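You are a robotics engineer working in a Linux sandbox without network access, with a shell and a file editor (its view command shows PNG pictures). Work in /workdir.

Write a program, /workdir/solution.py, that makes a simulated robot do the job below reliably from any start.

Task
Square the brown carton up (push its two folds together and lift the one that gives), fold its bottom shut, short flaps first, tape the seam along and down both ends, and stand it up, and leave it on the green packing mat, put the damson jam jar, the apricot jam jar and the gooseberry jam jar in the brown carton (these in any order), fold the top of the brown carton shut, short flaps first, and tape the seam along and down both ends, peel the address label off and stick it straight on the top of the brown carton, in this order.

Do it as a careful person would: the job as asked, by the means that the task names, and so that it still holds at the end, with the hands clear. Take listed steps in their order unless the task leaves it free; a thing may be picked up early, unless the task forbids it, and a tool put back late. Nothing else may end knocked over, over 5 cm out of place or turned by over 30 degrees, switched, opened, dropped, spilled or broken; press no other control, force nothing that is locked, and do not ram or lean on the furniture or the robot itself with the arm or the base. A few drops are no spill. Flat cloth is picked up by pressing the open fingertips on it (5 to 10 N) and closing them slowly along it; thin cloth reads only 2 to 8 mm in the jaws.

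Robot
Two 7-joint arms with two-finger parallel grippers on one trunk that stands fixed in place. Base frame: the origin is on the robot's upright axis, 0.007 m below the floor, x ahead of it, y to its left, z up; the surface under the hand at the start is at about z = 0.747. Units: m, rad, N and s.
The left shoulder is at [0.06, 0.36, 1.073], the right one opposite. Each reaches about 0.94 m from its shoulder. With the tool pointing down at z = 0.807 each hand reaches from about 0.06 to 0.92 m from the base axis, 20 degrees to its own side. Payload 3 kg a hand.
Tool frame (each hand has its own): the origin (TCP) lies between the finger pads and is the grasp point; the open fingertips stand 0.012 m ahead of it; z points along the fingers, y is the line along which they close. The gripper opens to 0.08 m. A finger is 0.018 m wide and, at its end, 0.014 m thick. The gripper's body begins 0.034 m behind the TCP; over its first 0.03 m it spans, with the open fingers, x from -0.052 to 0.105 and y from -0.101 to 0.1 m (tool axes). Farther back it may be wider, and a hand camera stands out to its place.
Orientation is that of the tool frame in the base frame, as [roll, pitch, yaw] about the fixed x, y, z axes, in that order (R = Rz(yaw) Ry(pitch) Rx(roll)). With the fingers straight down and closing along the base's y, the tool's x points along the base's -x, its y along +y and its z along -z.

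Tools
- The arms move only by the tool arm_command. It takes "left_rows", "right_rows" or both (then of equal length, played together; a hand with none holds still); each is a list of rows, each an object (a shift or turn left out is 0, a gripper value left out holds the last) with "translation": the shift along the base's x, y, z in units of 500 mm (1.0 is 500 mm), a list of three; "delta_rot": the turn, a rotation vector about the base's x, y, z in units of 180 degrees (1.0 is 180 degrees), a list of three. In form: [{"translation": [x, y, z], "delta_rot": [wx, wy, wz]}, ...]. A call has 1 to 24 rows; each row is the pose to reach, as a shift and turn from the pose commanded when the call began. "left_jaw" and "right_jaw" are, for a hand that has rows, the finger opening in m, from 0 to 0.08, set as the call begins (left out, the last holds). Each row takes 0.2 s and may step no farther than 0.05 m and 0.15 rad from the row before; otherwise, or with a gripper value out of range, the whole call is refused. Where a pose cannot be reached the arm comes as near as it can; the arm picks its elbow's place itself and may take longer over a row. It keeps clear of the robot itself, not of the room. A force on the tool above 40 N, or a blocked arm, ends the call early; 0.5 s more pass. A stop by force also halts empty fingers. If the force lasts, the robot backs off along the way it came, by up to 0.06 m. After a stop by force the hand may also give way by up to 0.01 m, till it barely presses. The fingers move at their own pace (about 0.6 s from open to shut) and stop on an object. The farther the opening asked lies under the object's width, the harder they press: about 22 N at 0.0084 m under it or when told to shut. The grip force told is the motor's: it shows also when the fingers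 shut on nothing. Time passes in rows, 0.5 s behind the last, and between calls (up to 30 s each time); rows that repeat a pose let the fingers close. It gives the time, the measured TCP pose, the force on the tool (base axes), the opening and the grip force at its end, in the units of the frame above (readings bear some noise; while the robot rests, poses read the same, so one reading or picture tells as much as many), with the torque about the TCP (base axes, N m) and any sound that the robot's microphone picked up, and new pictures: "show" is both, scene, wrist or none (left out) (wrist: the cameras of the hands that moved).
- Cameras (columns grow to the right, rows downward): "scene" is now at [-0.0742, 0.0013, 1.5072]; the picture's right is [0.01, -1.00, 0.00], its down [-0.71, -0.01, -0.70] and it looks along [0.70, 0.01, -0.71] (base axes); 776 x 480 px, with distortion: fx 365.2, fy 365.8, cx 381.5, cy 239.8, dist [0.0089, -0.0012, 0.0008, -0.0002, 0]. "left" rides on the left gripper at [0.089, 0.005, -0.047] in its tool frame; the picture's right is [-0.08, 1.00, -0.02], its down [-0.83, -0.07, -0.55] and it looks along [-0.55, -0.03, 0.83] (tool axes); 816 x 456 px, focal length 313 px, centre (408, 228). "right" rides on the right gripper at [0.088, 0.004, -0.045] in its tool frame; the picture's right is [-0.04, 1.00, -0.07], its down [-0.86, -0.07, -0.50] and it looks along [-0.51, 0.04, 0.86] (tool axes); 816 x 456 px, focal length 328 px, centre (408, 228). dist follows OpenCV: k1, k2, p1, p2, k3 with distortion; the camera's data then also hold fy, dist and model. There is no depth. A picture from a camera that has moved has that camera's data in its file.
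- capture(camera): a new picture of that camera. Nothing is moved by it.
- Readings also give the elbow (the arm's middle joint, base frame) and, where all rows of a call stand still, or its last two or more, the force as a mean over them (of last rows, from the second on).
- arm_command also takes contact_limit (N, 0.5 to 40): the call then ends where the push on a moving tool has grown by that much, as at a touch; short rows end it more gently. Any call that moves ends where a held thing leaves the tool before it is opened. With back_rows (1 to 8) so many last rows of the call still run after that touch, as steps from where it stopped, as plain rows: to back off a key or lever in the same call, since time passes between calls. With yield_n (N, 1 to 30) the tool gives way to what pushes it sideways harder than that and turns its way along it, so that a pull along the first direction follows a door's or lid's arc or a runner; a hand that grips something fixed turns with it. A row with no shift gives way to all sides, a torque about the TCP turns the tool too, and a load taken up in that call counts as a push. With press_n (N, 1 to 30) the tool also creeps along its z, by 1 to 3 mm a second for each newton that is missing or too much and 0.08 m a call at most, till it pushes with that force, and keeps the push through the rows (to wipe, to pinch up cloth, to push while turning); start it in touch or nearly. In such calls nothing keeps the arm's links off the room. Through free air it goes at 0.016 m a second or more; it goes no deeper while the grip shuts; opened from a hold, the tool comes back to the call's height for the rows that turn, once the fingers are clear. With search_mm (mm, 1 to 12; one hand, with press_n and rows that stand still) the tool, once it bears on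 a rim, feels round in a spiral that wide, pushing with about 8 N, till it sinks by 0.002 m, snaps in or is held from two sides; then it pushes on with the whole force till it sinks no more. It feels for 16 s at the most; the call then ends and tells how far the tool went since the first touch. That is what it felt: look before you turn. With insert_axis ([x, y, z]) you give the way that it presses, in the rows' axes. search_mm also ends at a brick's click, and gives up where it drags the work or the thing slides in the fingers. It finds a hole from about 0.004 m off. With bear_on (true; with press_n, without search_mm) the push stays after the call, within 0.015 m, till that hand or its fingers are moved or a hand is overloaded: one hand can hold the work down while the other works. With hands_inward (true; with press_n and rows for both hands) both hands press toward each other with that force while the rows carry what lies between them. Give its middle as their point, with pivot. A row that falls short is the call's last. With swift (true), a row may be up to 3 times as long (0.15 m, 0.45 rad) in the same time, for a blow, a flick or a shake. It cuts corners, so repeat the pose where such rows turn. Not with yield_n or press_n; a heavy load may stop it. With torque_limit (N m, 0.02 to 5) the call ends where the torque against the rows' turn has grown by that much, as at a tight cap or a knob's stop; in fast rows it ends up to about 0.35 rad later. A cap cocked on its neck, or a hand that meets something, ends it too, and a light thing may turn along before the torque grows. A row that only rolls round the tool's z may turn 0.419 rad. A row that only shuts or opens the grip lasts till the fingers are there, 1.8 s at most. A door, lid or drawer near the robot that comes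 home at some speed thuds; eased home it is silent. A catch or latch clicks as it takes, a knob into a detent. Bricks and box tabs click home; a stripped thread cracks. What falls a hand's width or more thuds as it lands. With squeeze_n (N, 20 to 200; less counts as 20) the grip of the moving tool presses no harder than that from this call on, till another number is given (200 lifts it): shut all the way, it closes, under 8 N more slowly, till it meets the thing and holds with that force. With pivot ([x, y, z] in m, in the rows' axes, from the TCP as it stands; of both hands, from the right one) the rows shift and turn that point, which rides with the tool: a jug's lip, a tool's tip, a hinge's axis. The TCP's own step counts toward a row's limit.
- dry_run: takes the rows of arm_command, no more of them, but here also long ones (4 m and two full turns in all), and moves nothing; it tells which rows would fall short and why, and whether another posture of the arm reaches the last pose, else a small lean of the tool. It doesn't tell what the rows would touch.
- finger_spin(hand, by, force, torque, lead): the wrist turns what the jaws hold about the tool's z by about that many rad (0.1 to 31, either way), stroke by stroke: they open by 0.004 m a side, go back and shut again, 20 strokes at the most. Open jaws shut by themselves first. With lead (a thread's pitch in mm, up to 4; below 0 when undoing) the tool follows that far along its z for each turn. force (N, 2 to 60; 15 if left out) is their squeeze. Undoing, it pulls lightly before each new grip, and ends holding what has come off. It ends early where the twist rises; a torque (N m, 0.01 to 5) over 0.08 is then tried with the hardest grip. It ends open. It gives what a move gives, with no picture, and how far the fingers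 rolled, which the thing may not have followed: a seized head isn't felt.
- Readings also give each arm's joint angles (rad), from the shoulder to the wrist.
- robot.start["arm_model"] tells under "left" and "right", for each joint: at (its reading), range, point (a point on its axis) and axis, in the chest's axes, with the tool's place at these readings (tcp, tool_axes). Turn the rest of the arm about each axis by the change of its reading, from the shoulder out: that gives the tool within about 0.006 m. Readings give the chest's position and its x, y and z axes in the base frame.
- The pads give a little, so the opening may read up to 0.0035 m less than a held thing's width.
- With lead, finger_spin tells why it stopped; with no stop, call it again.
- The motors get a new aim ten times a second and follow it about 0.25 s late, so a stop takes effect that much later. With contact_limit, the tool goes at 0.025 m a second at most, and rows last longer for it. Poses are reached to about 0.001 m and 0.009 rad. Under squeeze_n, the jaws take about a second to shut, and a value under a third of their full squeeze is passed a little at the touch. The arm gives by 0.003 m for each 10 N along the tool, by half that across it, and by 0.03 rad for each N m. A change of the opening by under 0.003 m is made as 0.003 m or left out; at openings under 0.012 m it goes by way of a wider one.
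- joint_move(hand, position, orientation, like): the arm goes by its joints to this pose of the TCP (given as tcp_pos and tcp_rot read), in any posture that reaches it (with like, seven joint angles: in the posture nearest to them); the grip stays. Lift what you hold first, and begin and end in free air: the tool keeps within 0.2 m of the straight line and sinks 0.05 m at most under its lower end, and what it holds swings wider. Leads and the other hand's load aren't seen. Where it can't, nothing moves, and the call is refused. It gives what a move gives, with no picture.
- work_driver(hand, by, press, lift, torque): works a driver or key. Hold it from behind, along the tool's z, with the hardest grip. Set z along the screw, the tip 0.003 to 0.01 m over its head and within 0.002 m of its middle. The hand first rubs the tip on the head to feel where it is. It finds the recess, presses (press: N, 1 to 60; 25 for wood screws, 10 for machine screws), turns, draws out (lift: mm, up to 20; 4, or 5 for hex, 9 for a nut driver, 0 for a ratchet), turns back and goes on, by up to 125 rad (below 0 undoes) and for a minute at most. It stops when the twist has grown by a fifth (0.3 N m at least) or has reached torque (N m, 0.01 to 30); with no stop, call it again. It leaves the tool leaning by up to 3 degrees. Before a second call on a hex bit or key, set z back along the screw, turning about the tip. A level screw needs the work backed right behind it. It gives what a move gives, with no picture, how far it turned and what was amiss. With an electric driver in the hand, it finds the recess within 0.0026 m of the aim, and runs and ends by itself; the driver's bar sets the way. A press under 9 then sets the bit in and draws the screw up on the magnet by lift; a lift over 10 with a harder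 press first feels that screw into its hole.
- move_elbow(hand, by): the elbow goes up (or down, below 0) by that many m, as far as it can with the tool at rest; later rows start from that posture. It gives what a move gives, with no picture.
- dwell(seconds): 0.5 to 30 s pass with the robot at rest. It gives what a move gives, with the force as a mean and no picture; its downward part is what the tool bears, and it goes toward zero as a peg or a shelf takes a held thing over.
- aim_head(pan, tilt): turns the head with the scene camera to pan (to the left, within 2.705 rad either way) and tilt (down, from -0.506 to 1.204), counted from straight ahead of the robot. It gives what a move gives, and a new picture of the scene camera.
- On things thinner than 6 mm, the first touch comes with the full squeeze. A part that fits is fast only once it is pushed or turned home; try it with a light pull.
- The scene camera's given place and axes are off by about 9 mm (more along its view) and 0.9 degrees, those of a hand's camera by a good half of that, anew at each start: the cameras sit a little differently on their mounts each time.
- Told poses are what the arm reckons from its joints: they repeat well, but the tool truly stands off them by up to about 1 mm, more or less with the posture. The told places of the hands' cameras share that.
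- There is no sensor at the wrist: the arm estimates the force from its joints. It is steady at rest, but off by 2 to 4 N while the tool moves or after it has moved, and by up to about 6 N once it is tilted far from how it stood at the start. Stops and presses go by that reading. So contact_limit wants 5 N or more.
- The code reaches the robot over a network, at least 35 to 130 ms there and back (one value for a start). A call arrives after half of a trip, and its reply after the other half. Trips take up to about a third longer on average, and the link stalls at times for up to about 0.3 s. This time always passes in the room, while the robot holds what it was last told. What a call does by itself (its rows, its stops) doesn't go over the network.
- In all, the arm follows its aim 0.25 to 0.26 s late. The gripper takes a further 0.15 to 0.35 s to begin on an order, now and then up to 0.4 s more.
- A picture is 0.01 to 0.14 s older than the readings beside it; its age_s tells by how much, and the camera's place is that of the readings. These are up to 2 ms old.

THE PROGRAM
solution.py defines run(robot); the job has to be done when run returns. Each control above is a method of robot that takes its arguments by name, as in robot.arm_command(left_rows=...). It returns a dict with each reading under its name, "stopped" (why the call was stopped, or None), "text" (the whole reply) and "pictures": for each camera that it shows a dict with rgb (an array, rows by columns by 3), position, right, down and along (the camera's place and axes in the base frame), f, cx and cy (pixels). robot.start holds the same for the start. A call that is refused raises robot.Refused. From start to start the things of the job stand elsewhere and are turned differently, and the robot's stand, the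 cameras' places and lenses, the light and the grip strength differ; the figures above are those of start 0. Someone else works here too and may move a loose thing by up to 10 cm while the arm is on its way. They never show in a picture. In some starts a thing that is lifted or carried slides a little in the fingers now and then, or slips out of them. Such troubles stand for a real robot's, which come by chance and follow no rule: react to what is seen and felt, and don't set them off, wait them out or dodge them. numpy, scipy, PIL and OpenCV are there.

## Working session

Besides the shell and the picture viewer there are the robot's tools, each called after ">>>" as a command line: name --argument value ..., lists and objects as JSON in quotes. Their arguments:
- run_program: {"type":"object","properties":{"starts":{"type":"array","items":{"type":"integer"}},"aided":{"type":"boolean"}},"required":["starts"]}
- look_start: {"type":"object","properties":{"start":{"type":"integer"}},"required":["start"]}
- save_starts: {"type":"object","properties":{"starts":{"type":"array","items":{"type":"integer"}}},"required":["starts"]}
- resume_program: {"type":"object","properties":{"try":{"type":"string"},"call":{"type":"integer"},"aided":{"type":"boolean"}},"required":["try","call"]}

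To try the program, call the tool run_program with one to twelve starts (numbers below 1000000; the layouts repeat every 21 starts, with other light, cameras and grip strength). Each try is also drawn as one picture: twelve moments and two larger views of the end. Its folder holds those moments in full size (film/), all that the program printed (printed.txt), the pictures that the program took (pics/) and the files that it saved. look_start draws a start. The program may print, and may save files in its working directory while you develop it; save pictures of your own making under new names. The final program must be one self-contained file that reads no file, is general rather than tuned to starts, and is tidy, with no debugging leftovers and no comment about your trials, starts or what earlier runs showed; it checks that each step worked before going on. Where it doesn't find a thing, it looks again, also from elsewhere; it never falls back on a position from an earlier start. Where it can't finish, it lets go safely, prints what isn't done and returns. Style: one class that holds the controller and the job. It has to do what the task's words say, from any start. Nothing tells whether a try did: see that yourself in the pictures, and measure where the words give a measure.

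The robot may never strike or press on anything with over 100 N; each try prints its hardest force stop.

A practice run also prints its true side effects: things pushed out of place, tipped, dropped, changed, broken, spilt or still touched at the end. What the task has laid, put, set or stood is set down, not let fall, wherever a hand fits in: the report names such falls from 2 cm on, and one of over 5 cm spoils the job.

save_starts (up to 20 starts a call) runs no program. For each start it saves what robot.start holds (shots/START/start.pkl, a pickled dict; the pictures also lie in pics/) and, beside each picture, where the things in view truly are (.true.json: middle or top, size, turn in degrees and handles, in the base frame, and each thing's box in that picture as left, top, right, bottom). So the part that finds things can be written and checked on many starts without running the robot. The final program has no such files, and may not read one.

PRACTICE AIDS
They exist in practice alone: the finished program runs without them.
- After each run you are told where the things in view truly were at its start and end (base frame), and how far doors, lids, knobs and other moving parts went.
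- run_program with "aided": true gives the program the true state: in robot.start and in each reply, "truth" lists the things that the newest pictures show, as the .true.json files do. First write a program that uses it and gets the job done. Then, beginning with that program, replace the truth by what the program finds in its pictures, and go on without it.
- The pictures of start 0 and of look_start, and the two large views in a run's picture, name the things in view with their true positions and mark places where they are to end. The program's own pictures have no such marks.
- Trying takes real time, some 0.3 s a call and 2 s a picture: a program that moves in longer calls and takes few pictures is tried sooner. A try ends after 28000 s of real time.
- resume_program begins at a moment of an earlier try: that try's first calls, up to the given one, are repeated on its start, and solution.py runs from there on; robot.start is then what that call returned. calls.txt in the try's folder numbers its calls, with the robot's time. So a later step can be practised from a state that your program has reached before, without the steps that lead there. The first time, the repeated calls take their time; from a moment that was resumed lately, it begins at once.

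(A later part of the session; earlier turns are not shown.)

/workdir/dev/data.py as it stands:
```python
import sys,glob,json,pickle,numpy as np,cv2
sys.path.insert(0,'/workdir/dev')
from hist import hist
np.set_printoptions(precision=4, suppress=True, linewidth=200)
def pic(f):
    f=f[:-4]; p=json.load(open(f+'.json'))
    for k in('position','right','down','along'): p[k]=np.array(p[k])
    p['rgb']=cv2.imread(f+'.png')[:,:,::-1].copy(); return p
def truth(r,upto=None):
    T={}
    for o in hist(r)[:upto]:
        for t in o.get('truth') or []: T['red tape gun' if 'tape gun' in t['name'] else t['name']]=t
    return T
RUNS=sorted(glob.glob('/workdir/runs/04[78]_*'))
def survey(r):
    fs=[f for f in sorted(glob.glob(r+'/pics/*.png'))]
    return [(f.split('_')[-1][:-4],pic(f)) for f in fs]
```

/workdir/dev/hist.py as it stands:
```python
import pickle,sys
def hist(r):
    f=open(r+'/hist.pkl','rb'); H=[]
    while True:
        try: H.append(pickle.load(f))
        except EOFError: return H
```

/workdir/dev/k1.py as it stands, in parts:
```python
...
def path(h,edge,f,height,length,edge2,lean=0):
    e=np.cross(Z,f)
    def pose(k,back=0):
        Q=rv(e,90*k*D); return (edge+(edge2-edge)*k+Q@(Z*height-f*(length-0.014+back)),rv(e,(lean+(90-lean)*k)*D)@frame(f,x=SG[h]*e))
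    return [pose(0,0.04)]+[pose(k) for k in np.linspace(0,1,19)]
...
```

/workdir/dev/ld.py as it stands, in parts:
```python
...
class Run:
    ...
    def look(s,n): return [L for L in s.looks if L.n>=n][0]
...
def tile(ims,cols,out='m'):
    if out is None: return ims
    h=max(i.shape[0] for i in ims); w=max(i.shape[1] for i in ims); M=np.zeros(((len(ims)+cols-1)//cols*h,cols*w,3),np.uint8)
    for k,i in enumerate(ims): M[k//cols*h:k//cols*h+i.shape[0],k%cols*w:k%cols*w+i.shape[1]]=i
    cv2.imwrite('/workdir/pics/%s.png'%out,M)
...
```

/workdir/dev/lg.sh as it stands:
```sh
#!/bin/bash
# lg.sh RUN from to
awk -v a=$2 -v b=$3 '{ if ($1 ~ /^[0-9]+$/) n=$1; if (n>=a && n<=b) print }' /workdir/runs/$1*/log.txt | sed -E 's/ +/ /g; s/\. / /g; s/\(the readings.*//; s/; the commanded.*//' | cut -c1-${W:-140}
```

View /workdir/runs/071_start116/film.png

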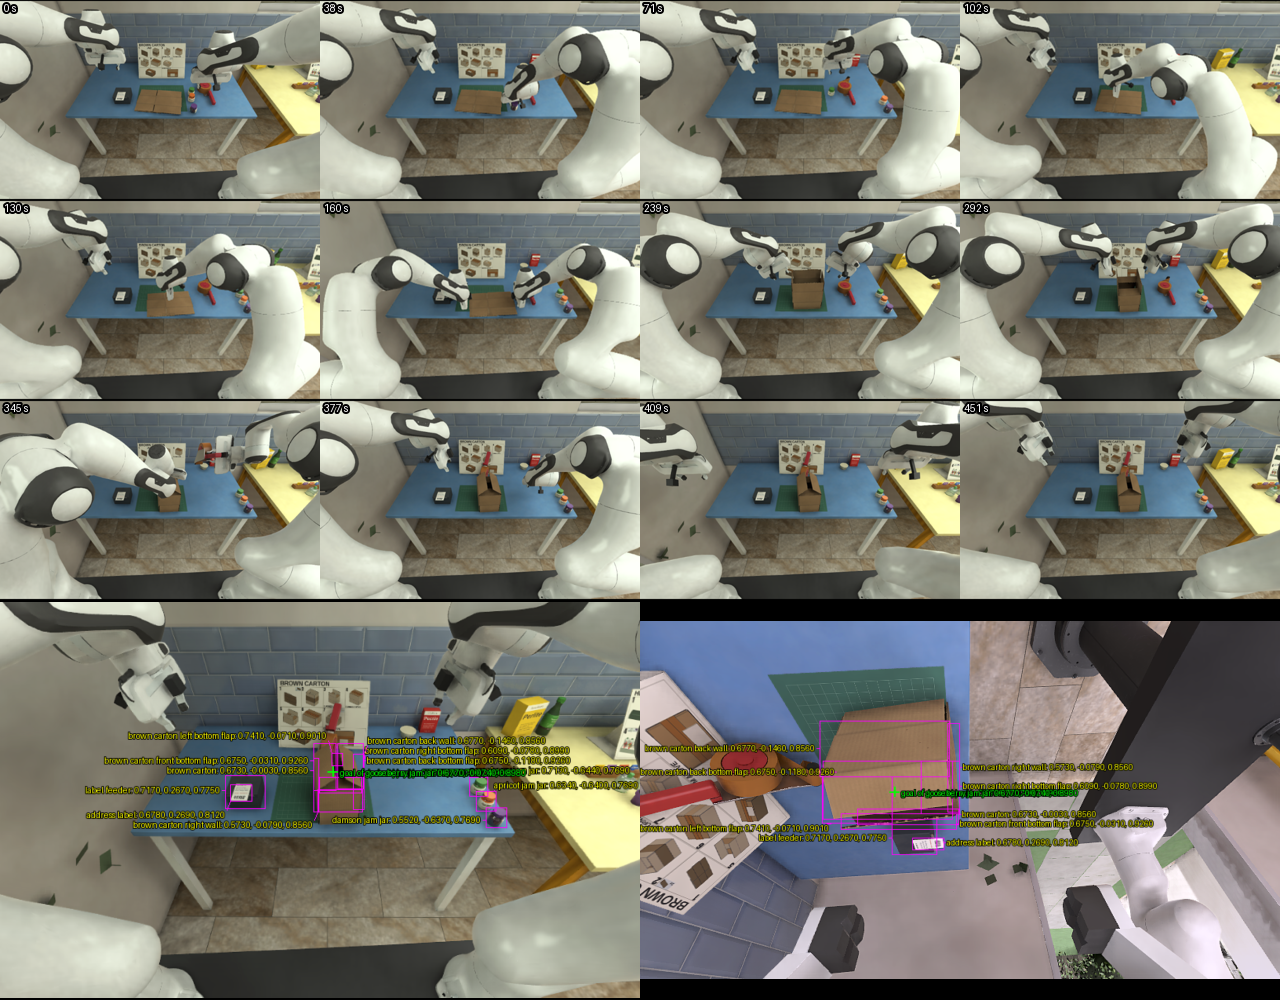

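```bash
cd /workdir/dev; ls ../runs/071_start116/pics | tail -50 | head -60; cat ld.py
```

```text
279_right.json
279_right.png
282_left.json
282_left.png
283_right.json
283_right.png
286_left.json
286_left.png
287_right.json
287_right.png
290_left.json
290_left.png
291_right.json
291_right.png
296_scene.json
296_scene.png
297_left.json
297_left.png
298_right.json
298_right.png
301_left.json
301_left.png
302_right.json
302_right.png
305_left.json
305_left.png
306_right.json
306_right.png
309_left.json
309_left.png
310_right.json
310_right.png
315_scene.json
315_scene.png
316_left.json
316_left.png
317_right.json
317_right.png
320_left.json
320_left.png
321_right.json
321_right.png
324_left.json
324_left.png
325_right.json
325_right.png
328_left.json
328_left.png
329_right.json
329_right.png
"""from ld import *: R=Run('049_start8'); R.looks = [(n, who, files, truth)], R.job(n) = Packer with the state before call n, R.shots(look), R.true(look,box)"""
import sys,os,glob,pickle,time,numpy as np,cv2
sys.path.insert(0,'/workdir/dev')
import data
from hist import hist
exec(''.join(open(f).read() for f in sorted(glob.glob('/workdir/src/*.py'))))
_w=open('/workdir/dev/wrap.py').read(); exec(_w[_w.index('def _pivots'):_w.index('class Tap')])
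np.set_printoptions(precision=3,suppress=True,linewidth=200)
class Run:
    def __init__(s,r):
        s.d=r if r.startswith('/') else '/workdir/runs/'+r; s.name=os.path.basename(s.d); s.H=hist(s.d); s.looks=[]
        fs=iter(sorted([f for f in glob.glob(s.d+'/pics/*.png') if '/000_' not in f],key=lambda f:int(os.path.basename(f).split('_')[0]))[-sum(o['call']=='capture' for o in s.H):]); new=True; last=None
        for o in s.H:
            if o['call']!='capture': new=True; last=o; continue
            if new: s.looks.append(SimpleNamespace(who=o['who'].split(':')[0].split('<')[-1],files=[],T={},reply=last)); new=False
            L=s.looks[-1]; L.n=o['n']; L.files.append(next(fs)); L.T.update({t['name']:t for t in o.get('truth') or []})
        s.states=sorted(int(f.split('_')[-1][:-4]) for f in glob.glob(s.d+'/state_*.pkl'))
    def look(s,n): return [L for L in s.looks if L.n>=n][0]
    def job(s,n):
        J=Packer.__new__(Packer); J.__dict__.update(pickle.load(open(s.d+'/state_%d.pkl'%max(k for k in s.states if k<=n),'rb')))
        if not hasattr(J,'cast'):
            if not hasattr(s,'cast'):
                K=s.job(18) if n!=18 else J
                if n==18: K.cast={c:np.zeros(2) for c in K.trim}; K.balance(sum([s.shots(L,K) for L in s.looks[:4]],[])); s.cast=K.cast
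            J.cast=s.cast
        return J
    def shots(s,L,J=None): J=J or s.job(max(L.n,18)); return [J.develop(f.split('_')[-1][:-4],data.pic(f)) for f in L.files]
    def true(s,L,J):
        T=L.T; th=np.pi/2; A=[];B=[]
        for n,f in(('left',lambda a:a),('right',lambda a:a),('back',lambda a:180-a)):
            if 'brown carton %s wall'%n in T: th=f(T['brown carton %s wall'%n]['now'])*DEG
        for k,(p,ax) in _pivots(th).items():
            t=T.get('brown carton '+k+' flap')
            if t:
                for e in(-0.05,0.05): A.append(p+e*ax); B.append(vec(*t['pivot'])+e*vec(*t['axis']))
        if len(A)<6: return None
        A=np.array(A);B=np.array(B); R=Rotation.align_vectors(B-B.mean(0),A-A.mean(0))[0].as_matrix(); o=B.mean(0)-R@A.mean(0)
        st=max(STANCES,key=lambda k:(R@STANCES[k][0].T)[2,2]+0.01*(k==J.box['stance']))
        c=o+R@(vec(0,-0.0736,0) if st=='lying' else vec(-0.07*np.cos(th),0.07*np.sin(th)-0.07,0))
        fl=[[T.get('brown carton %s %s flap'%(w,e),{}).get('now',np.nan) for w in('front','left','back','right')] for e in('bottom','top')]
        return dict(stance=st,place=c,yaw=Rotation.from_matrix(R@STANCES[st][0].T).as_euler('xyz')[2],angle=th,flaps=np.array(fl)*DEG)
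def overlay(J,shots,solids,out='m',scale=0.8,cols=2,zoom=None):
    ims=[]
    for sh in shots:
        im=cv2.resize(np.uint8(sh.rgb[...,::-1].clip(0,255)),None,fx=2,fy=2,interpolation=cv2.INTER_CUBIC)
        for S in solids:
            cv2.polylines(im,[cv2.convexHull(np.int32((J.project(sh,S)+.25)*2))],True,(255,0,255),1)
        if zoom is not None:
            c=J.project(sh,zoom[0])*2; im=cv2.getRectSubPix(im,(2*zoom[1],2*zoom[2]),tuple(map(float,c)))
        ims.append(cv2.resize(im,None,fx=scale/2,fy=scale/2,interpolation=cv2.INTER_AREA))
    return tile(ims,cols,out)
def tile(ims,cols,out='m'):
    if out is None: return ims
    h=max(i.shape[0] for i in ims); w=max(i.shape[1] for i in ims); M=np.zeros(((len(ims)+cols-1)//cols*h,cols*w,3),np.uint8)
    for k,i in enumerate(ims): M[k//cols*h:k//cols*h+i.shape[0],k%cols*w:k%cols*w+i.shape[1]]=i
    cv2.imwrite('/workdir/pics/%s.png'%out,M)
Packer.parked=set()
```

```bash
cd /workdir/dev; cat > _t.py <<'E'
from ld import *
R=Run('071_start116')
for L in R.looks:
    if L.n>214: print(L.n,L.who,[os.path.basename(f) for f in L.files])
fs=R.look(232).files+R.look(238).files[:1]+R.look(256).files+R.look(260).files
tile([cv2.resize(cv2.imread(f),None,fx=.9,fy=.9) for f in fs[:8]],2)
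E
OMP_NUM_THREADS=1 python _t.py; tail -c 1500 ../runs/071_start116/calls.txt
```

```text
219 gauge_gun ['245_scene.png', '246_left.png']
222 check_unmoved ['249_scene.png']
235 inspect ['261_scene.png', '262_left.png', '263_right.png']
240 home_in ['267_right.png', '268_scene.png']
251 tour ['277_scene.png', '278_left.png', '279_right.png']
255 tour ['282_left.png', '283_right.png']
259 tour ['286_left.png', '287_right.png']
263 tour ['290_left.png', '291_right.png']
269 tour ['296_scene.png', '297_left.png', '298_right.png']
273 tour ['301_left.png', '302_right.png']
277 tour ['305_left.png', '306_right.png']
281 tour ['309_left.png', '310_right.png']
287 tour ['315_scene.png', '316_left.png', '317_right.png']
291 tour ['320_left.png', '321_right.png']
295 tour ['324_left.png', '325_right.png']
299 tour ['328_left.png', '329_right.png']
 s dwell
233 370.1 s capture
234 370.5 s capture
235 370.8 s capture
236 374.0 s joint_move
237 375.2 s arm_command
238 376.2 s dwell
239 376.3 s capture
240 376.6 s capture
241 377.8 s arm_command
242 378.6 s arm_command
243 379.8 s arm_command
244 380.6 s arm_command
245 382.6 s arm_command
246 385.0 s joint_move
247 386.8 s joint_move
248 387.8 s dwell
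249 387.9 s capture
250 388.1 s capture
251 388.3 s capture
252 390.6 s arm_command
253 391.7 s dwell
254 391.7 s capture
255 391.9 s capture
256 396.5 s arm_command
257 397.6 s dwell
258 397.6 s capture
259 397.9 s capture
260 400.4 s arm_command
261 401.4 s dwell
262 401.7 s capture
263 401.9 s capture
264 405.4 s joint_move
265 408.0 s joint_move
266 409.1 s dwell
267 409.1 s capture
268 409.4 s capture
269 409.6 s capture
270 411.9 s arm_command
271 413.0 s dwell
272 413.1 s capture
273 413.3 s capture
274 418.6 s arm_command
275 419.6 s dwell
276 419.7 s capture
277 419.9 s capture
278 422.5 s arm_command
279 423.6 s dwell
280 423.6 s capture
281 423.9 s capture
282 427.5 s joint_move
283 430.1 s joint_move
284 431.2 s dwell
285 431.3 s capture
286 431.5 s capture
287 431.7 s capture
288 434.6 s arm_command
289 435.7 s dwell
290 435.7 s capture
291 436.0 s capture
292 441.3 s arm_command
293 442.3 s dwell
294 442.4 s capture
295 442.6 s capture
296 445.1 s arm_command
297 446.2 s dwell
298 446.3 s capture
299 446.5 s capture
300 448.3 s arm_command
301 449.4 s arm_command
302 450.2 s arm_command
303 451.4 s arm_command
```

View /workdir/pics/m.png

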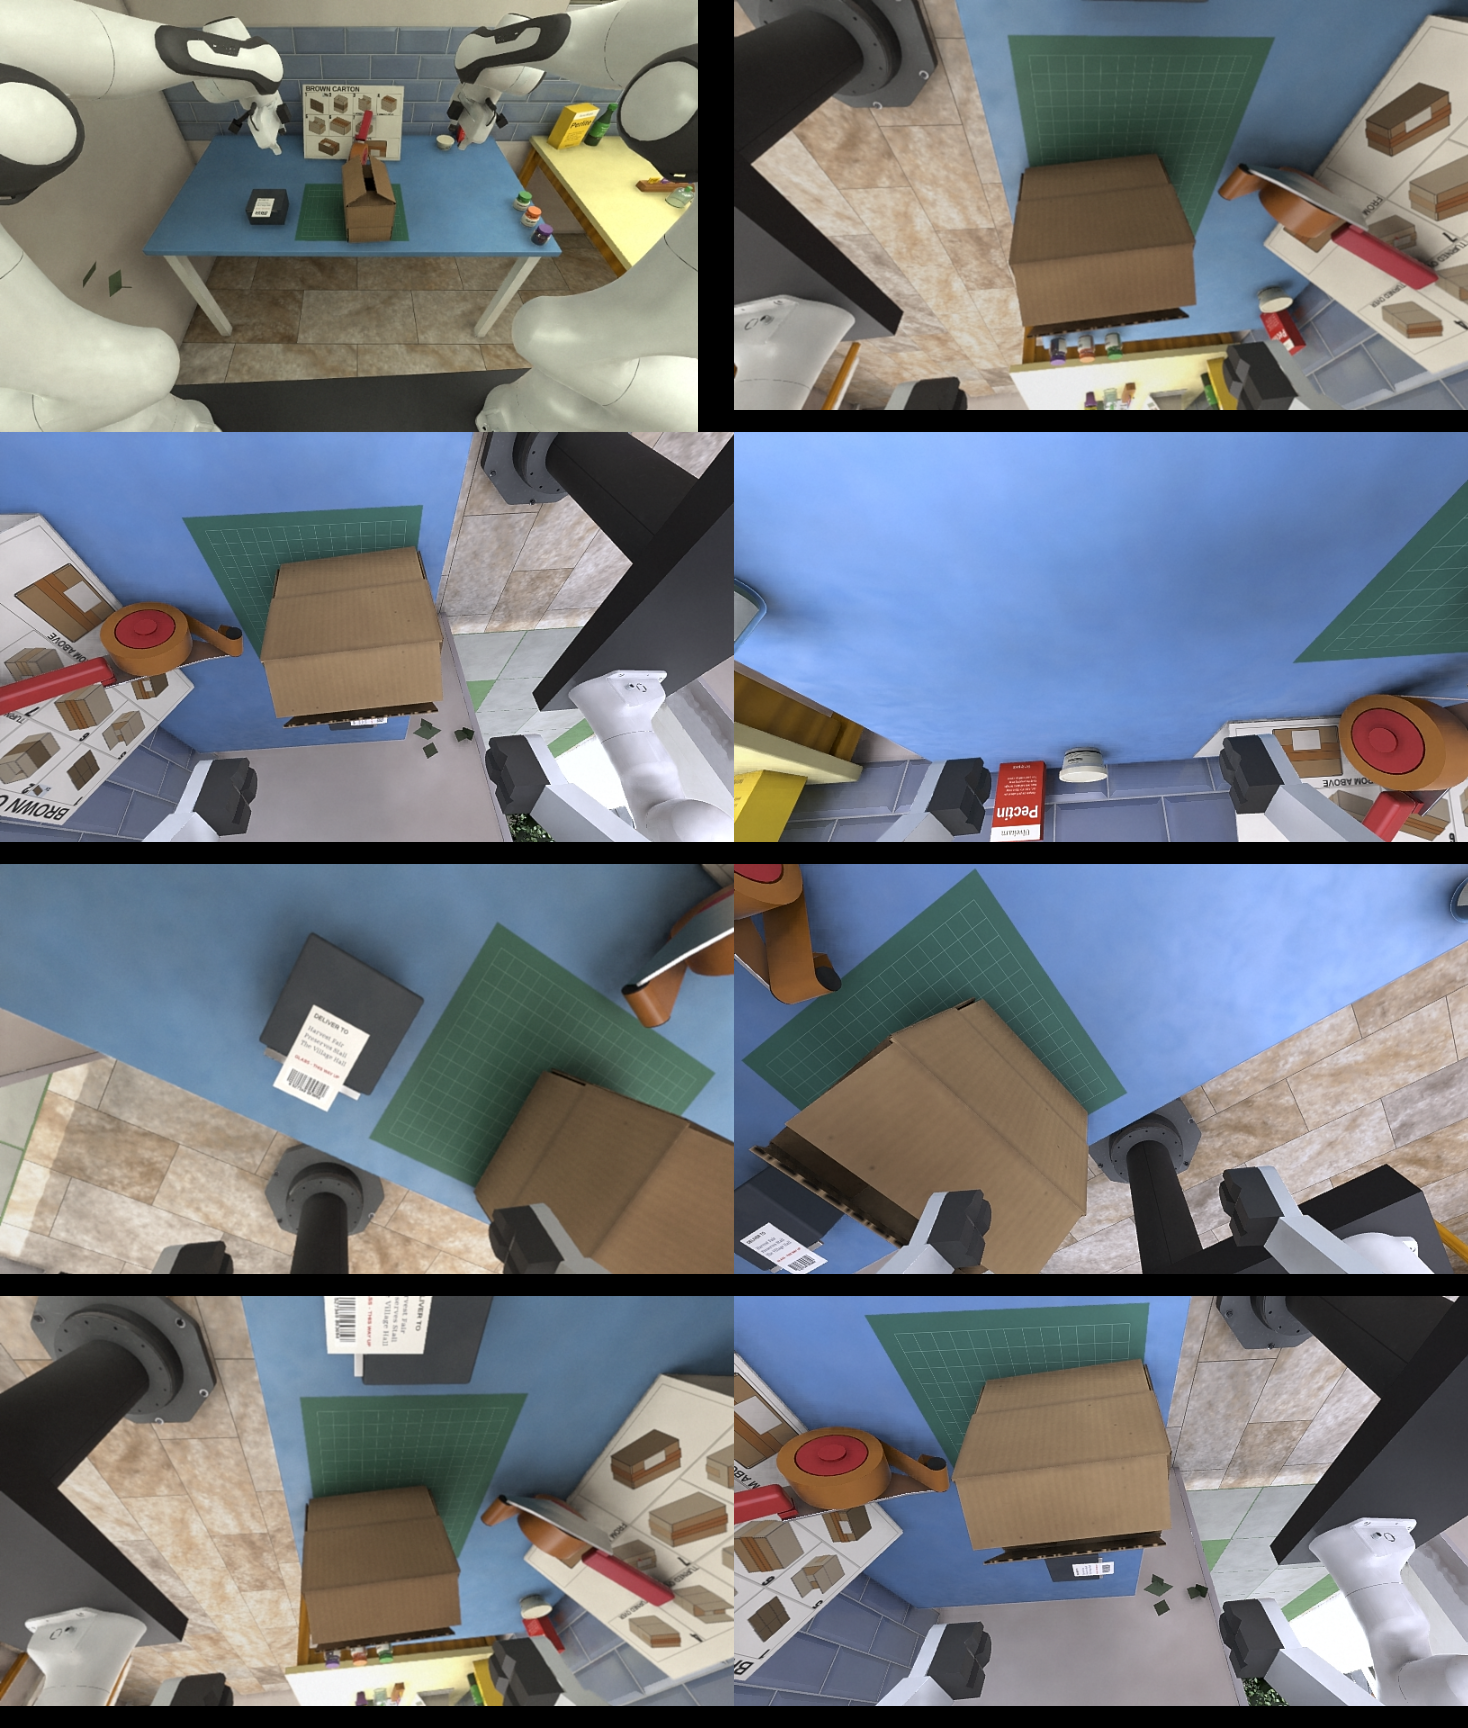

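```bash
cd /workdir/dev; for d in ../runs/071_* ../runs/069_* ../runs/067_*; do echo "$(basename $d) $(grep -m1 '== survey' $d/log.txt | sed -E 's/ +/ /g' | cut -c20-60) $(grep -m1 felt $d/log.txt| cut -c1-100) | $(grep -A1 'lift_jar<park_jar:81[0-9] ' $d/log.txt | grep 'grip<grasp' | sed -E 's/ +/ /g; s/.*R\[ [-0-9.]+ [-0-9.]+//; s/!.*/!/' | tr '\n' ' ')"; done; grep -E "press_on|cover" ../runs/071_start114/log.txt | sed -E 's/ +/ /g' | sed -n '28,70p' | cut -c1-120
```

```text
071_start108 [0.7 0.054 0.75 ] yaw 7.4 ang 2.0 [0. 0.     felt {'right': np.float64(0.75), 'left': np.float64(0.7498)} true None |  0.804] F[0 0 1] w0.0408   0.805] F[-1 1 0] w0.0408   0.804] F[ 0 0 -1] w0.0411  
071_start109 [0.727 0.04 0.745] yaw 0.2 ang 2.0 [0. 0.    felt {'right': np.float64(0.7438), 'left': np.float64(0.7434999999999999)} true None |  0.8 ] F[2 0 0] w0.0429   0.8 ] F[1 1 0] w0.0429   0.8 ] F[0 1 0] w0.0425  
071_start111 [ 0.746 -0.003 0.743] yaw -4.8 ang 2.0 [0    felt {'right': np.float64(0.7414999999999999), 'left': np.float64(0.741)} true None |  0.798] F[-1 -1 1] w0.0416   0.798] F[-1 -1 0] w0.0418   0.798] F[-1 0 0] w0.0418  
071_start113 [0.704 0.032 0.73 ] yaw -23.9 ang 2.0 [0.    felt {'right': np.float64(0.7307), 'left': np.float64(0.7306)} true None |  0.785] F[ 0 -1 0] w0.0428   0.785] F[1 0 1] w0.0428   0.786] F[ 0 -1 4] w0.0428  
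071_start114 [ 0.683 -0.008 0.739] yaw 6.0 ang 2.0 [0.    felt {'right': np.float64(0.7391), 'left': np.float64(0.739)} true None |  0.794] F[-1 0 2] w0.0430   0.794] F[0 1 2] w0.0427   0.794] F[-1 -2 2] w0.0431  
071_start116 [0.696 0.057 0.739] yaw -9.2 ang 2.0 [0.     felt {'right': np.float64(0.7384), 'left': np.float64(0.7369)} true None |  0.794] F[0 1 1] w0.0417   0.794] F[0 0 0] w0.0410   0.795] F[0 1 0] w0.0413  
071_start120 [0.697 0.016 0.74 ] yaw 3.8 ang 2.0 [0. 0    felt {'right': np.float64(0.7394), 'left': np.float64(0.7392)} true None |  0.795] F[ 0 0 -1] w0.0405   0.794] F[ 2 -1 2] w0.0411   0.795] F[0 0 0] w0.0405  
071_start121 [0.706 0.049 0.735] yaw 5.9 ang 2.0 [0. 0    felt {'right': np.float64(0.7353), 'left': np.float64(0.7353999999999999)} true None |  0.79 ] F[0 0 2] w0.0420   0.79 ] F[0 0 2] w0.0420   0.79 ] F[0 0 2] w0.0420   0.79 ] F[-1 -1 2] w0.0415  
071_start123 [0.737 0.057 0.736] yaw -13.5 ang 2.0 [0.    felt {'right': np.float64(0.7355), 'left': np.float64(0.7351)} true None |  0.791] F[ 0 -1 0] w0.0436   0.791] F[0 0 0] w0.0432   0.791] F[-1 -2 -1] w0.0432  
071_start125 [0.687 0.124 0.745] yaw 18.7 ang 2.0 [0.     felt {'right': np.float64(0.7461), 'left': np.float64(0.746)} true None |  0.8 ] F[0 2 0] w0.0417   0.8 ] F[-1 1 0] w0.0417   0.8 ] F[-1 2 0] w0.0413  
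071_start136 [ 0.697 -0.088 0.74 ] yaw 21.1 ang 2.0 [0    felt {'right': np.float64(0.7414), 'left': np.float64(0.7404999999999999)} true None |  0.797] F[0 1 1] w0.0407 !  0.797] F[ 2 -1 1] w0.0405   0.796] F[0 0 3] w0.0409   0.797] F[-3 2 4] w0.0407  
071_start141 [0.697 0.017 0.74 ] yaw 3.9 ang 2.0 [0. 0    felt {'right': np.float64(0.7397), 'left': np.float64(0.739)} true None |  0.795] F[ 0 -1 0] w0.0410   0.796] F[0 0 1] w0.0403   0.796] F[-1 -1 0] w0.0403  
069_start105 [ 0.743 -0.017 0.749] yaw -9.5 ang 2.0 [0    felt {'right': np.float64(0.7469), 'left': np.float64(0.7479)} true None |  0.808] F[-2 1 0] w0.0405   0.808] F[-2 0 0] w0.0405   0.808] F[-2 0 0] w0.0405  
069_start107 [ 0.718 -0.064 0.746] yaw 2.7 ang 2.0 [0.    felt {'right': np.float64(0.7451), 'left': np.float64(0.7444)} true None |  0.805] F[-1 0 0] w0.0421   0.805] F[-1 1 0] w0.0421   0.805] F[-1 -1 -1] w0.0420  
069_start110 [0.703 0.12 0.736] yaw 16.7 ang 2.0 [0. 0    felt {'right': np.float64(0.7361), 'left': np.float64(0.7363999999999999)} true None |  0.796] F[-1 -2 0] w0.0413   0.795] F[ 1 -1 0] w0.0415   0.796] F[ 1 0 -1] w0.0415  
069_start115 [ 0.698 -0.089 0.743] yaw 20.9 ang 2.0 [0    felt {'right': np.float64(0.7414), 'left': np.float64(0.7416)} true None |  0.801] F[0 0 0] w0.0405   0.802] F[0 0 1] w0.0405   0.802] F[ 2 -1 1] w0.0405  
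069_start117 [ 0.688 -0.117 0.733] yaw 21.6 ang 2.0 [0    felt {'right': np.float64(0.7325), 'left': np.float64(0.7323)} true None |  0.792] F[ 1 -1 -1] w0.0400   0.792] F[0 2 0] w0.0397   0.792] F[1 1 1] w0.0400  
069_start118 [0.692 0.071 0.741] yaw 8.1 ang 2.0 [0. 0    felt {'right': np.float64(0.7414), 'left': np.float64(0.7414)} true None |  0.8 ] F[0 1 2] w0.0432   0.8 ] F[0 0 1] w0.0435   0.8 ] F[-1 1 0] w0.0435  
069_start119 [0.749 0.144 0.749] yaw -81.9 ang 2.0 [0.    felt {'right': np.float64(0.7473), 'left': np.float64(0.7473)} true None |  0.807] F[-2 -1 -1] w0.0403   0.808] F[ 0 -2 0] w0.0403   0.808] F[-2 0 -1] w0.0400  
069_start120 [0.697 0.016 0.74 ] yaw 3.8 ang 2.0 [0. 0    felt {'right': np.float64(0.7393), 'left': np.float64(0.7392)} true None |  0.798] F[ 1 1 -2] w0.0407   0.799] F[ 0 -1 1] w0.0407   0.799] F[0 0 0] w0.0407  
069_start122 [ 0.703 -0.06 0.732] yaw -4.7 ang 2.0 [0.    felt {'right': np.float64(0.7301), 'left': np.float64(0.7313999999999999)} true None |  0.791] F[-1 0 2] w0.0398   0.791] F[1 0 1] w0.0398   0.791] F[-1 0 1] w0.0398  
069_start124 [0.733 0.167 0.746] yaw 1.2 ang 2.0 [0. 0    felt {'right': np.float64(0.7457), 'left': np.float64(0.7454)} true None |  0.806] F[0 1 2] w0.0403   0.805] F[ 1 -1 1] w0.0406   0.805] F[1 0 2] w0.0406  
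069_start127 [0.742 0.087 0.749] yaw -11.4 ang 2.0 [0.    felt {'right': np.float64(0.7489), 'left': np.float64(0.7492)} true None |  0.807] F[-2 0 0] w0.0402   0.807] F[ 0 0 -2] w0.0401   0.808] F[ 0 0 -1] w0.0402  
069_start133 [0.674 0.083 0.748] yaw 8.6 ang 2.0 [0. 0    felt {'right': np.float64(0.7464999999999999), 'left': np.float64(0.7461)} true None |  0.807] F[-1 0 1] w0.0427   0.808] F[1 1 0] w0.0428   0.807] F[-3 -4 0] w0.0429  
067_start84 [ 0.742 -0.019 0.748] yaw -9.4 ang 2.0 [0    felt {'right': np.float64(0.7473), 'left': np.float64(0.7471)} true None | 
067_start85 [0.744 0.088 0.748] yaw -11.3 ang 2.0 [0.    felt {'right': np.float64(0.7489), 'left': np.float64(0.7494)} true None | 
067_start86 [ 0.719 -0.063 0.747] yaw 2.6 ang 2.0 [0.    felt {'right': np.float64(0.7447), 'left': np.float64(0.7451)} true None | 
067_start87 [0.7 0.053 0.751] yaw 7.4 ang 2.0 [0. 0.     felt {'right': np.float64(0.7498), 'left': np.float64(0.7502)} true None | 
067_start88 [0.727 0.041 0.744] yaw 0.2 ang 2.0 [0. 0    felt {'right': np.float64(0.7432), 'left': np.float64(0.744)} true None | 
067_start89 [0.703 0.12 0.736] yaw 16.8 ang 2.0 [0. 0    felt {'right': np.float64(0.7368), 'left': np.float64(0.7373)} true None | 
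067_start90 [ 0.746 -0.003 0.742] yaw -4.8 ang 2.0 [0    felt {'right': np.float64(0.7411), 'left': np.float64(0.741)} true None | 
067_start91 [0.674 0.082 0.745] yaw 8.6 ang 2.0 [0. 0    felt {'right': np.float64(0.7464), 'left': np.float64(0.7461)} true None | 
067_start92 [0.704 0.033 0.73 ] yaw -23.9 ang 2.0 [0.    felt {'right': np.float64(0.7303), 'left': np.float64(0.7309)} true None | 
067_start93 [ 0.682 -0.007 0.739] yaw 6.1 ang 2.0 [0.    felt {'right': np.float64(0.7384999999999999), 'left': np.float64(0.7388)} true None | 
067_start94 [ 0.698 -0.09 0.742] yaw 21.0 ang 2.0 [0.    felt {'right': np.float64(0.7421), 'left': np.float64(0.7411)} true None | 
067_start95 [0.697 0.058 0.738] yaw -9.4 ang 2.0 [0.     felt {'right': np.float64(0.7386), 'left': np.float64(0.7379)} true None | 
282 t447 roll<press_on:1139 R[ 0.426 -0.109 0.986] F[-1 0 -2] w0.0221 
283 t448 roll<press_on:1139 R[ 0.428 -0.108 0.986] F[-4 -1 -1] w0.0221 ~ heard: rip 
284 t449 roll<press_on:1139 R[ 0.408 -0.109 0.98 ] F[ 1 1 -1] w0.0221 
 cover ends True
 cover 1.0
527 t848 roll<press_on:1139 R[ 0.824 -0.108 0.972] F[ 0 0 -2] w0.0218 
528 t849 roll<press_on:1139 R[ 0.82 -0.108 0.972] F[ 2 -1 -3] w0.0218 
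529 t850 roll<press_on:1139 R[ 0.818 -0.108 0.973] F[ 4 0 -1] w0.0218 
530 t851 roll<press_on:1139 R[ 0.815 -0.109 0.971] F[ 6 1 -1] w0.0220 
531 t851 roll<press_on:1139 R[ 0.812 -0.108 0.972] F[ 7 -1 -3] w0.0222 
532 t852 roll<press_on:1139 R[ 0.809 -0.107 0.972] F[ 4 -1 -4] w0.0224 
533 t853 roll<press_on:1139 R[ 0.804 -0.107 0.972] F[ 6 -2 -2] w0.0232 
534 t854 roll<press_on:1139 R[ 0.822 -0.108 0.972] F[-2 -1 -1] w0.0218 
535 t856 roll<press_on:1139 R[ 0.824 -0.108 0.988] F[ 0 0 -2] w0.0218 
536 t856 roll<press_on:1139 R[ 0.819 -0.108 0.988] F[ 1 1 -2] w0.0218 
537 t857 roll<press_on:1139 R[ 0.818 -0.108 0.989] F[ 3 -1 -3] w0.0218 
538 t858 roll<press_on:1139 R[ 0.815 -0.108 0.988] F[ 4 -1 -4] w0.0220 
539 t859 roll<press_on:1139 R[ 0.812 -0.107 0.988] F[ 6 -3 -4] w0.0221 
540 t859 roll<press_on:1139 R[ 0.809 -0.107 0.989] F[ 5 0 -3] w0.0226 
541 t860 roll<press_on:1139 R[ 0.804 -0.107 0.989] F[ 6 0 -2] w0.0230 
542 t862 roll<press_on:1139 R[ 0.822 -0.108 0.989] F[ 0 -1 -3] w0.0218 
543 t863 roll<press_on:1139 R[ 0.824 -0.107 1.004] F[ 1 -1 -2] w0.0218 
544 t864 roll<press_on:1139 R[ 0.82 -0.108 1.005] F[ 2 -2 -2] w0.0218 
545 t865 roll<press_on:1139 R[ 0.818 -0.108 1.006] F[ 4 0 -3] w0.0218 
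546 t865 roll<press_on:1139 R[ 0.815 -0.107 1.006] F[ 5 0 -3] w0.0218 
547 t866 roll<press_on:1139 R[ 0.812 -0.107 1.005] F[ 7 -1 -3] w0.0222 
548 t867 roll<press_on:1139 R[ 0.809 -0.107 1.006] F[ 7 -2 -3] w0.0226 
549 t868 roll<press_on:1139 R[ 0.804 -0.107 1.005] F[ 6 -1 -1] w0.0230 
550 t869 roll<press_on:1139 R[ 0.821 -0.107 1.005] F[-1 -2 -2] w0.0218 
563 t902 roll<press_on:1139 R[ 0.421 -0.086 0.952] F[-1 1 -4] w0.0218 
564 t903 roll<press_on:1139 R[ 0.429 -0.087 0.951] F[ 0 0 -3] w0.0218 
565 t904 roll<press_on:1139 R[ 0.431 -0.087 0.951] F[-4 -1 0] w0.0220 
566 t904 roll<press_on:1139 R[ 0.434 -0.087 0.951] F[-4 -1 -1] w0.0223 
567 t905 roll<press_on:1139 R[ 0.437 -0.087 0.952] F[-4 -1 -2] w0.0227 
568 t906 roll<press_on:1139 R[ 0.44 -0.087 0.951] F[-5 -2 -2] w0.0232 
569 t907 roll<press_on:1139 R[ 0.445 -0.088 0.951] F[-5 -1 -2] w0.0238 
570 t909 roll<press_on:1139 R[ 0.411 -0.086 0.947] F[ 1 0 -3] w0.0232 
571 t910 roll<press_on:1139 R[ 0.422 -0.086 0.934] F[ 0 -1 -4] w0.0232 
572 t911 roll<press_on:1139 R[ 0.43 -0.087 0.934] F[-1 0 -2] w0.0232 
573 t912 roll<press_on:1139 R[ 0.432 -0.087 0.935] F[ 0 0 -4] w0.0232 
574 t912 roll<press_on:1139 R[ 0.436 -0.087 0.934] F[-2 -1 -2] w0.0232 
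575 t913 roll<press_on:1139 R[ 0.438 -0.087 0.935] F[-1 0 -1] w0.0232 
576 t914 roll<press_on:1139 R[ 0.441 -0.088 0.934] F[-2 -1 -2] w0.0232 
```

```bash
cd /workdir/dev; W=125 ./lg.sh 071_start114 486 527; W=125 ./lg.sh 071_start114 550 562; echo ...;  W=125 ./lg.sh 071_start114 577 730 | grep -E "heard|cover|==|homed|slip"
```

```text
486 t788 hover<home_in:1077 R[ 0.694 -0.567 0.868] F[-1 0 2] w0.0800 
487 t789 wait<look:212 L[0.664 0.141 1.079] F[ 1 1 -1] w0.0800 R[ 0.694 -0.567 0.868] F[-1 0 2] w0.0800 
 homed tape gun [ 0.725 -0.466 0.739] 58.1 0.61 []
490 t791 take_gun<act:1081 R[ 0.706 -0.548 0.798] F[ 1 -1 3] w0.0500 
491 t793 take_gun<act:1082 R[ 0.711 -0.54 0.768] F[-2 -2 2] w0.0500 
492 t795 grip<grasp:204 R[ 0.711 -0.54 0.768] F[-2 -2 2] w0.0220 
493 t797 take_gun<act:1084 R[ 0.712 -0.541 0.79 ] F[ 1 -1 1] w0.0218 
494 t799 take_gun<act:1085 R[ 0.688 -0.577 0.915] F[1 1 2] w0.0000 ! stopped in row 10 (right hand): the held thing left the 
494 !! SNAG stopped in row 10 (right hand): the held thing left the tool
495 t800 grip<let_go:204 L[0.664 0.141 1.079] F[1 1 0] w0.0800 
496 t801 let_go<tape:280 L[0.663 0.145 1.099] F[2 0 1] w0.0800 
497 t802 grip<let_go:204 R[ 0.688 -0.577 0.914] F[-1 -1 0] w0.0140 
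498 t804 let_go<tape:280 R[ 0.685 -0.583 1.019] F[1 0 0] w0.0140 
499 t805 swing<hover:260 R[ 0.686 -0.581 0.929] F[-1 -2 3] w0.0140 
500 t807 hover<home_in:1077 R[ 0.695 -0.565 0.868] F[-1 0 0] w0.0794 
501 t808 wait<look:212 L[0.663 0.146 1.099] F[0 0 1] w0.0800 R[ 0.695 -0.565 0.869] F[-1 0 0] w0.0794 
504 t809 home_in<home_in:681 R[ 0.695 -0.566 0.928] F[-1 0 0] w0.0794 
505 t812 swing<hover:260 R[ 0.763 -0.651 0.928] F[-1 0 2] w0.0794 
506 t812 hover<home_in:1077 R[ 0.764 -0.633 0.869] F[-2 0 2] w0.0794 
507 t813 wait<look:212 L[0.663 0.146 1.099] F[ 0 -1 1] w0.0800 R[ 0.764 -0.634 0.869] F[-2 0 2] w0.0794 
 homed tape gun [ 0.744 -0.532 0.739] 86.5 0.56 []
510 t816 take_gun<act:1081 R[ 0.767 -0.613 0.798] F[0 0 0] w0.0494 
511 t817 take_gun<act:1082 R[ 0.767 -0.604 0.768] F[ 0 -2 3] w0.0494 
512 t819 grip<grasp:204 R[ 0.767 -0.604 0.768] F[ 0 -2 3] w0.0220 
513 t821 take_gun<act:1084 R[ 0.767 -0.604 0.791] F[-1 -2 0] w0.0251 
514 t823 take_gun<act:1085 R[ 0.764 -0.649 0.917] F[ 0 0 -2] w0.0218 
515 t829 lay_tape<lay_tape:1154 R[ 0.638 -0.333 1.052] F[ 0 -1 -2] w0.0218 
516 t830 lay_tape<lay_tape:1154 R[ 0.633 -0.319 1.056] F[ 0 -1 -1] w0.0218 
517 t831 gauge_gun<gauge_gun:1094 L[0.664 0.146 1.099] F[1 0 0] w0.0800 
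518 t832 wait<look:212 L[0.664 0.146 1.099] F[1 0 0] w0.0800 R[ 0.633 -0.319 1.057] F[ 0 -1 -2] w0.0218 
 slip [0 0 0.]
521 t836 swing<lay_tape:260 L[ 0.608 -0.097 0.963] F[2 2 0] w0.0800 
522 t837 wait<look:212 L[ 0.609 -0.096 0.964] F[3 2 0] w0.0800 R[ 0.633 -0.319 1.057] F[ 1 -2 -4] w0.0218 
524 t839 lay_tape<lay_tape:1158 L[ 0.607 -0.096 0.899] F[3 1 2] w0.0700 
525 t842 lay_tape<lay_tape:1159 L[ 0.607 -0.097 0.853] F[ 3 1 14] w0.0434 
526 t846 lay_tape<lay_tape:1160 R[ 0.813 -0.107 1.005] F[ 1 -1 0] w0.0218 
527 t848 roll<press_on:1139 R[ 0.824 -0.108 0.972] F[ 0 0 -2] w0.0218 
550 t869 roll<press_on:1139 R[ 0.821 -0.107 1.005] F[-1 -2 -2] w0.0218 
551 t872 roll<lay_tape:1139 R[ 0.781 -0.106 1.036] F[ 0 0 -1] w0.0218 
552 t872 touch<lay_tape:218 R[ 0.781 -0.105 1.036] F[ 0 0 -2] w0.0218 
553 t873 touch<lay_tape:218 R[ 0.78 -0.105 1.034] F[ 0 -1 1] w0.0218 
554 t874 touch<lay_tape:218 R[ 0.781 -0.105 1.034] F[ 0 -1 4] w0.0218 
555 t875 touch<lay_tape:218 R[ 0.78 -0.106 1.034] F[ 0 -1 8] w0.0218 
556 t880 roll<lay_tape:1139 R[ 0.688 -0.101 1.034] F[ 5 -2 11] w0.0218 
557 t881 roll<lay_tape:1139 R[ 0.68 -0.1 1.034] F[ 4 -2 7] w0.0218 
558 t885 lay_tape<lay_tape:1168 L[ 0.725 -0.028 0.883] F[ 1 0 -1] w0.0800 
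559 t887 lay_tape<lay_tape:1170 L[ 0.725 -0.039 0.854] F[-2 7 14] w0.0798 
560 t893 roll<lay_tape:1139 R[ 0.59 -0.096 1.032] F[2 0 6] w0.0221 
561 t895 roll<lay_tape:1139 R[ 0.56 -0.094 1.032] F[ 3 -1 5] w0.0220 
562 t900 roll<lay_tape:1139 R[ 0.411 -0.086 0.975] F[ 1 -1 -1] w0.0218 
...
 cover ends False
600 == inspect upright [ 0.681 -0.1 0.789] yaw -3.2 ang 90.1 [88 90 88 90 90 90 90 90.] match 0.60
 homed tape gun [ 0.728 -0.464 0.739] 58.4 0.63 []
 slip [0 0 0.]
625 t993 roll<press_on:1139 R[ 0.815 -0.108 0.971] F[ 6 -2 -3] w0.0221 ~ heard: rip 
628 t996 roll<press_on:1139 R[ 0.82 -0.108 0.988] F[ 3 0 -2] w0.0220 ~ heard: rip 
634 t1001 roll<press_on:1139 R[ 0.813 -0.108 1.005] F[ 6 -1 -2] w0.0222 ~ heard: rip 
641 t1008 touch<lay_tape:218 R[ 0.781 -0.105 1.03 ] F[ 2 -1 4] w0.0220 ~ heard: rip 
643 t1014 roll<lay_tape:1139 R[ 0.688 -0.1 1.031] F[ 4 -1 9] w0.0220 ~ heard: rip, rip, rip 
647 t1026 roll<lay_tape:1139 R[ 0.589 -0.095 1.03 ] F[ 3 -2 9] w0.0220 ~ heard: rip, rip, rip, rip 
648 t1028 roll<lay_tape:1139 R[ 0.561 -0.093 1.029] F[ 3 -3 6] w0.0220 ~ heard: rip 
651 t1036 roll<press_on:1139 R[ 0.432 -0.086 0.949] F[-2 0 -3] w0.0220 ~ heard: rip 
655 t1041 roll<press_on:1139 R[ 0.433 -0.086 0.933] F[-6 -2 -1] w0.0220 ~ heard: rip 
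658 t1044 roll<press_on:1139 R[ 0.432 -0.086 0.916] F[-2 0 -4] w0.0221 ~ heard: rip 
660 t1050 roll<lay_tape:1139 R[ 0.431 -0.286 1.038] F[ 1 0 -4] w0.0221 ~ heard: snap 
 cover ends True
673 == inspect upright [ 0.681 -0.1 0.789] yaw -3.1 ang 90.2 [88 90 88 90 90 90 90 90.] match 0.85
 cover 1.0
 homed label [0.718 0.23 0.814] -41.3 0.98 []
706 == inspect upright [ 0.681 -0.1 0.789] yaw -3.2 ang 90.0 [88 90 88 90 90 90 90 90.] match 0.77
724 == inspect upright [ 0.681 -0.1 0.789] yaw -3.2 ang 90.1 [88 90 88 90 90 90 90 90.] match 0.77
```

```bash
cd /workdir/dev; cat > _t.py <<'E'
from ld import *
R=Run('071_start114')
fs=R.look(487).files[:1]+R.look(507).files[:1]+R.look(518).files+[L for L in R.looks if L.n>600 and L.who=='gauge_gun'][0].files
tile([cv2.resize(cv2.imread(f),None,fx=.9,fy=.9) for f in fs[:8]],2)
E
OMP_NUM_THREADS=1 python _t.py;  W=125 ./lg.sh 071_start114 577 626 | grep -v press_on
```

```text
587 t931 roll<lay_tape:1139 R[ 0.43 -0.287 1.04 ] F[ 0 -1 -3] w0.0227 
588 t932 lay_tape<lay_tape:1176 L[0.687 0.021 0.985] F[0 0 0] w0.0800 
 cover ends False
589 t938 return_gun<act:1115 R[ 0.687 -0.578 0.918] F[-1 0 -3] w0.0220 
590 t940 return_gun<act:1116 R[ 0.711 -0.54 0.8 ] F[ 0 -2 -1] w0.0222 
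591 t942 return_gun<act:1117 R[ 0.712 -0.541 0.785] F[-2 -2 25] w0.0221 
592 t944 grip<return_gun:204 R[ 0.713 -0.541 0.782] F[-1 -1 1] w0.0499 
593 t947 return_gun<act:1119 R[ 0.683 -0.583 0.939] F[ 1 -3 -1] w0.0499 
594 t949 swing<stand_by:260 L[0.66 0.14 1.079] F[0 2 0] w0.0800 
595 t951 swing<stand_by:260 R[ 0.661 -0.342 1.078] F[-1 -2 1] w0.0499 
596 t953 inspect<inspect:699 L[0.661 0.139 1.079] F[0 0 1] w0.0800 R[ 0.661 -0.341 1.079] F[-1 -2 0] w0.0799 
597 t954 wait<look:212 L[0.661 0.139 1.079] F[0 0 1] w0.0800 R[ 0.661 -0.341 1.079] F[-1 -2 0] w0.0799 
600 == inspect upright [ 0.681 -0.1 0.789] yaw -3.2 ang 90.1 [88 90 88 90 90 90 90 90.] match 0.60
601 t956 swing<hover:260 R[ 0.685 -0.581 0.928] F[0 0 2] w0.0799 
602 t957 hover<home_in:1077 R[ 0.695 -0.566 0.868] F[ 0 -3 3] w0.0799 
603 t958 wait<look:212 L[0.661 0.139 1.079] F[0 1 0] w0.0800 R[ 0.695 -0.566 0.868] F[ 0 -3 3] w0.0799 
 homed tape gun [ 0.728 -0.464 0.739] 58.4 0.63 []
606 t960 take_gun<act:1081 R[ 0.71 -0.546 0.798] F[ 0 -2 4] w0.0499 
607 t962 take_gun<act:1082 R[ 0.715 -0.537 0.768] F[-1 -2 2] w0.0499 
608 t963 grip<grasp:204 R[ 0.715 -0.538 0.768] F[-1 -2 2] w0.0220 
609 t965 take_gun<act:1084 R[ 0.714 -0.538 0.788] F[ 0 -3 -5] w0.0220 
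610 t967 take_gun<act:1085 R[ 0.69 -0.577 0.917] F[ 0 0 -5] w0.0220 
611 t972 lay_tape<lay_tape:1154 R[ 0.632 -0.318 1.057] F[ 0 -1 -4] w0.0220 
612 t974 gauge_gun<gauge_gun:1094 L[0.661 0.139 1.079] F[2 0 1] w0.0800 
613 t975 wait<look:212 L[0.661 0.14 1.08 ] F[1 0 1] w0.0800 R[ 0.633 -0.318 1.056] F[ 1 -1 -4] w0.0220 
 slip [0 0 0.]
616 t979 swing<lay_tape:260 L[ 0.608 -0.096 0.963] F[3 2 0] w0.0800 
617 t980 wait<look:212 L[ 0.609 -0.096 0.964] F[3 1 0] w0.0800 R[ 0.632 -0.318 1.056] F[ 1 -1 -2] w0.0220 
619 t982 lay_tape<lay_tape:1158 L[ 0.607 -0.095 0.899] F[3 2 2] w0.0700 
620 t985 lay_tape<lay_tape:1159 L[ 0.608 -0.097 0.853] F[ 0 2 12] w0.0434 
621 t989 lay_tape<lay_tape:1160 R[ 0.813 -0.108 1.005] F[ 0 -1 -2] w0.0220 
```

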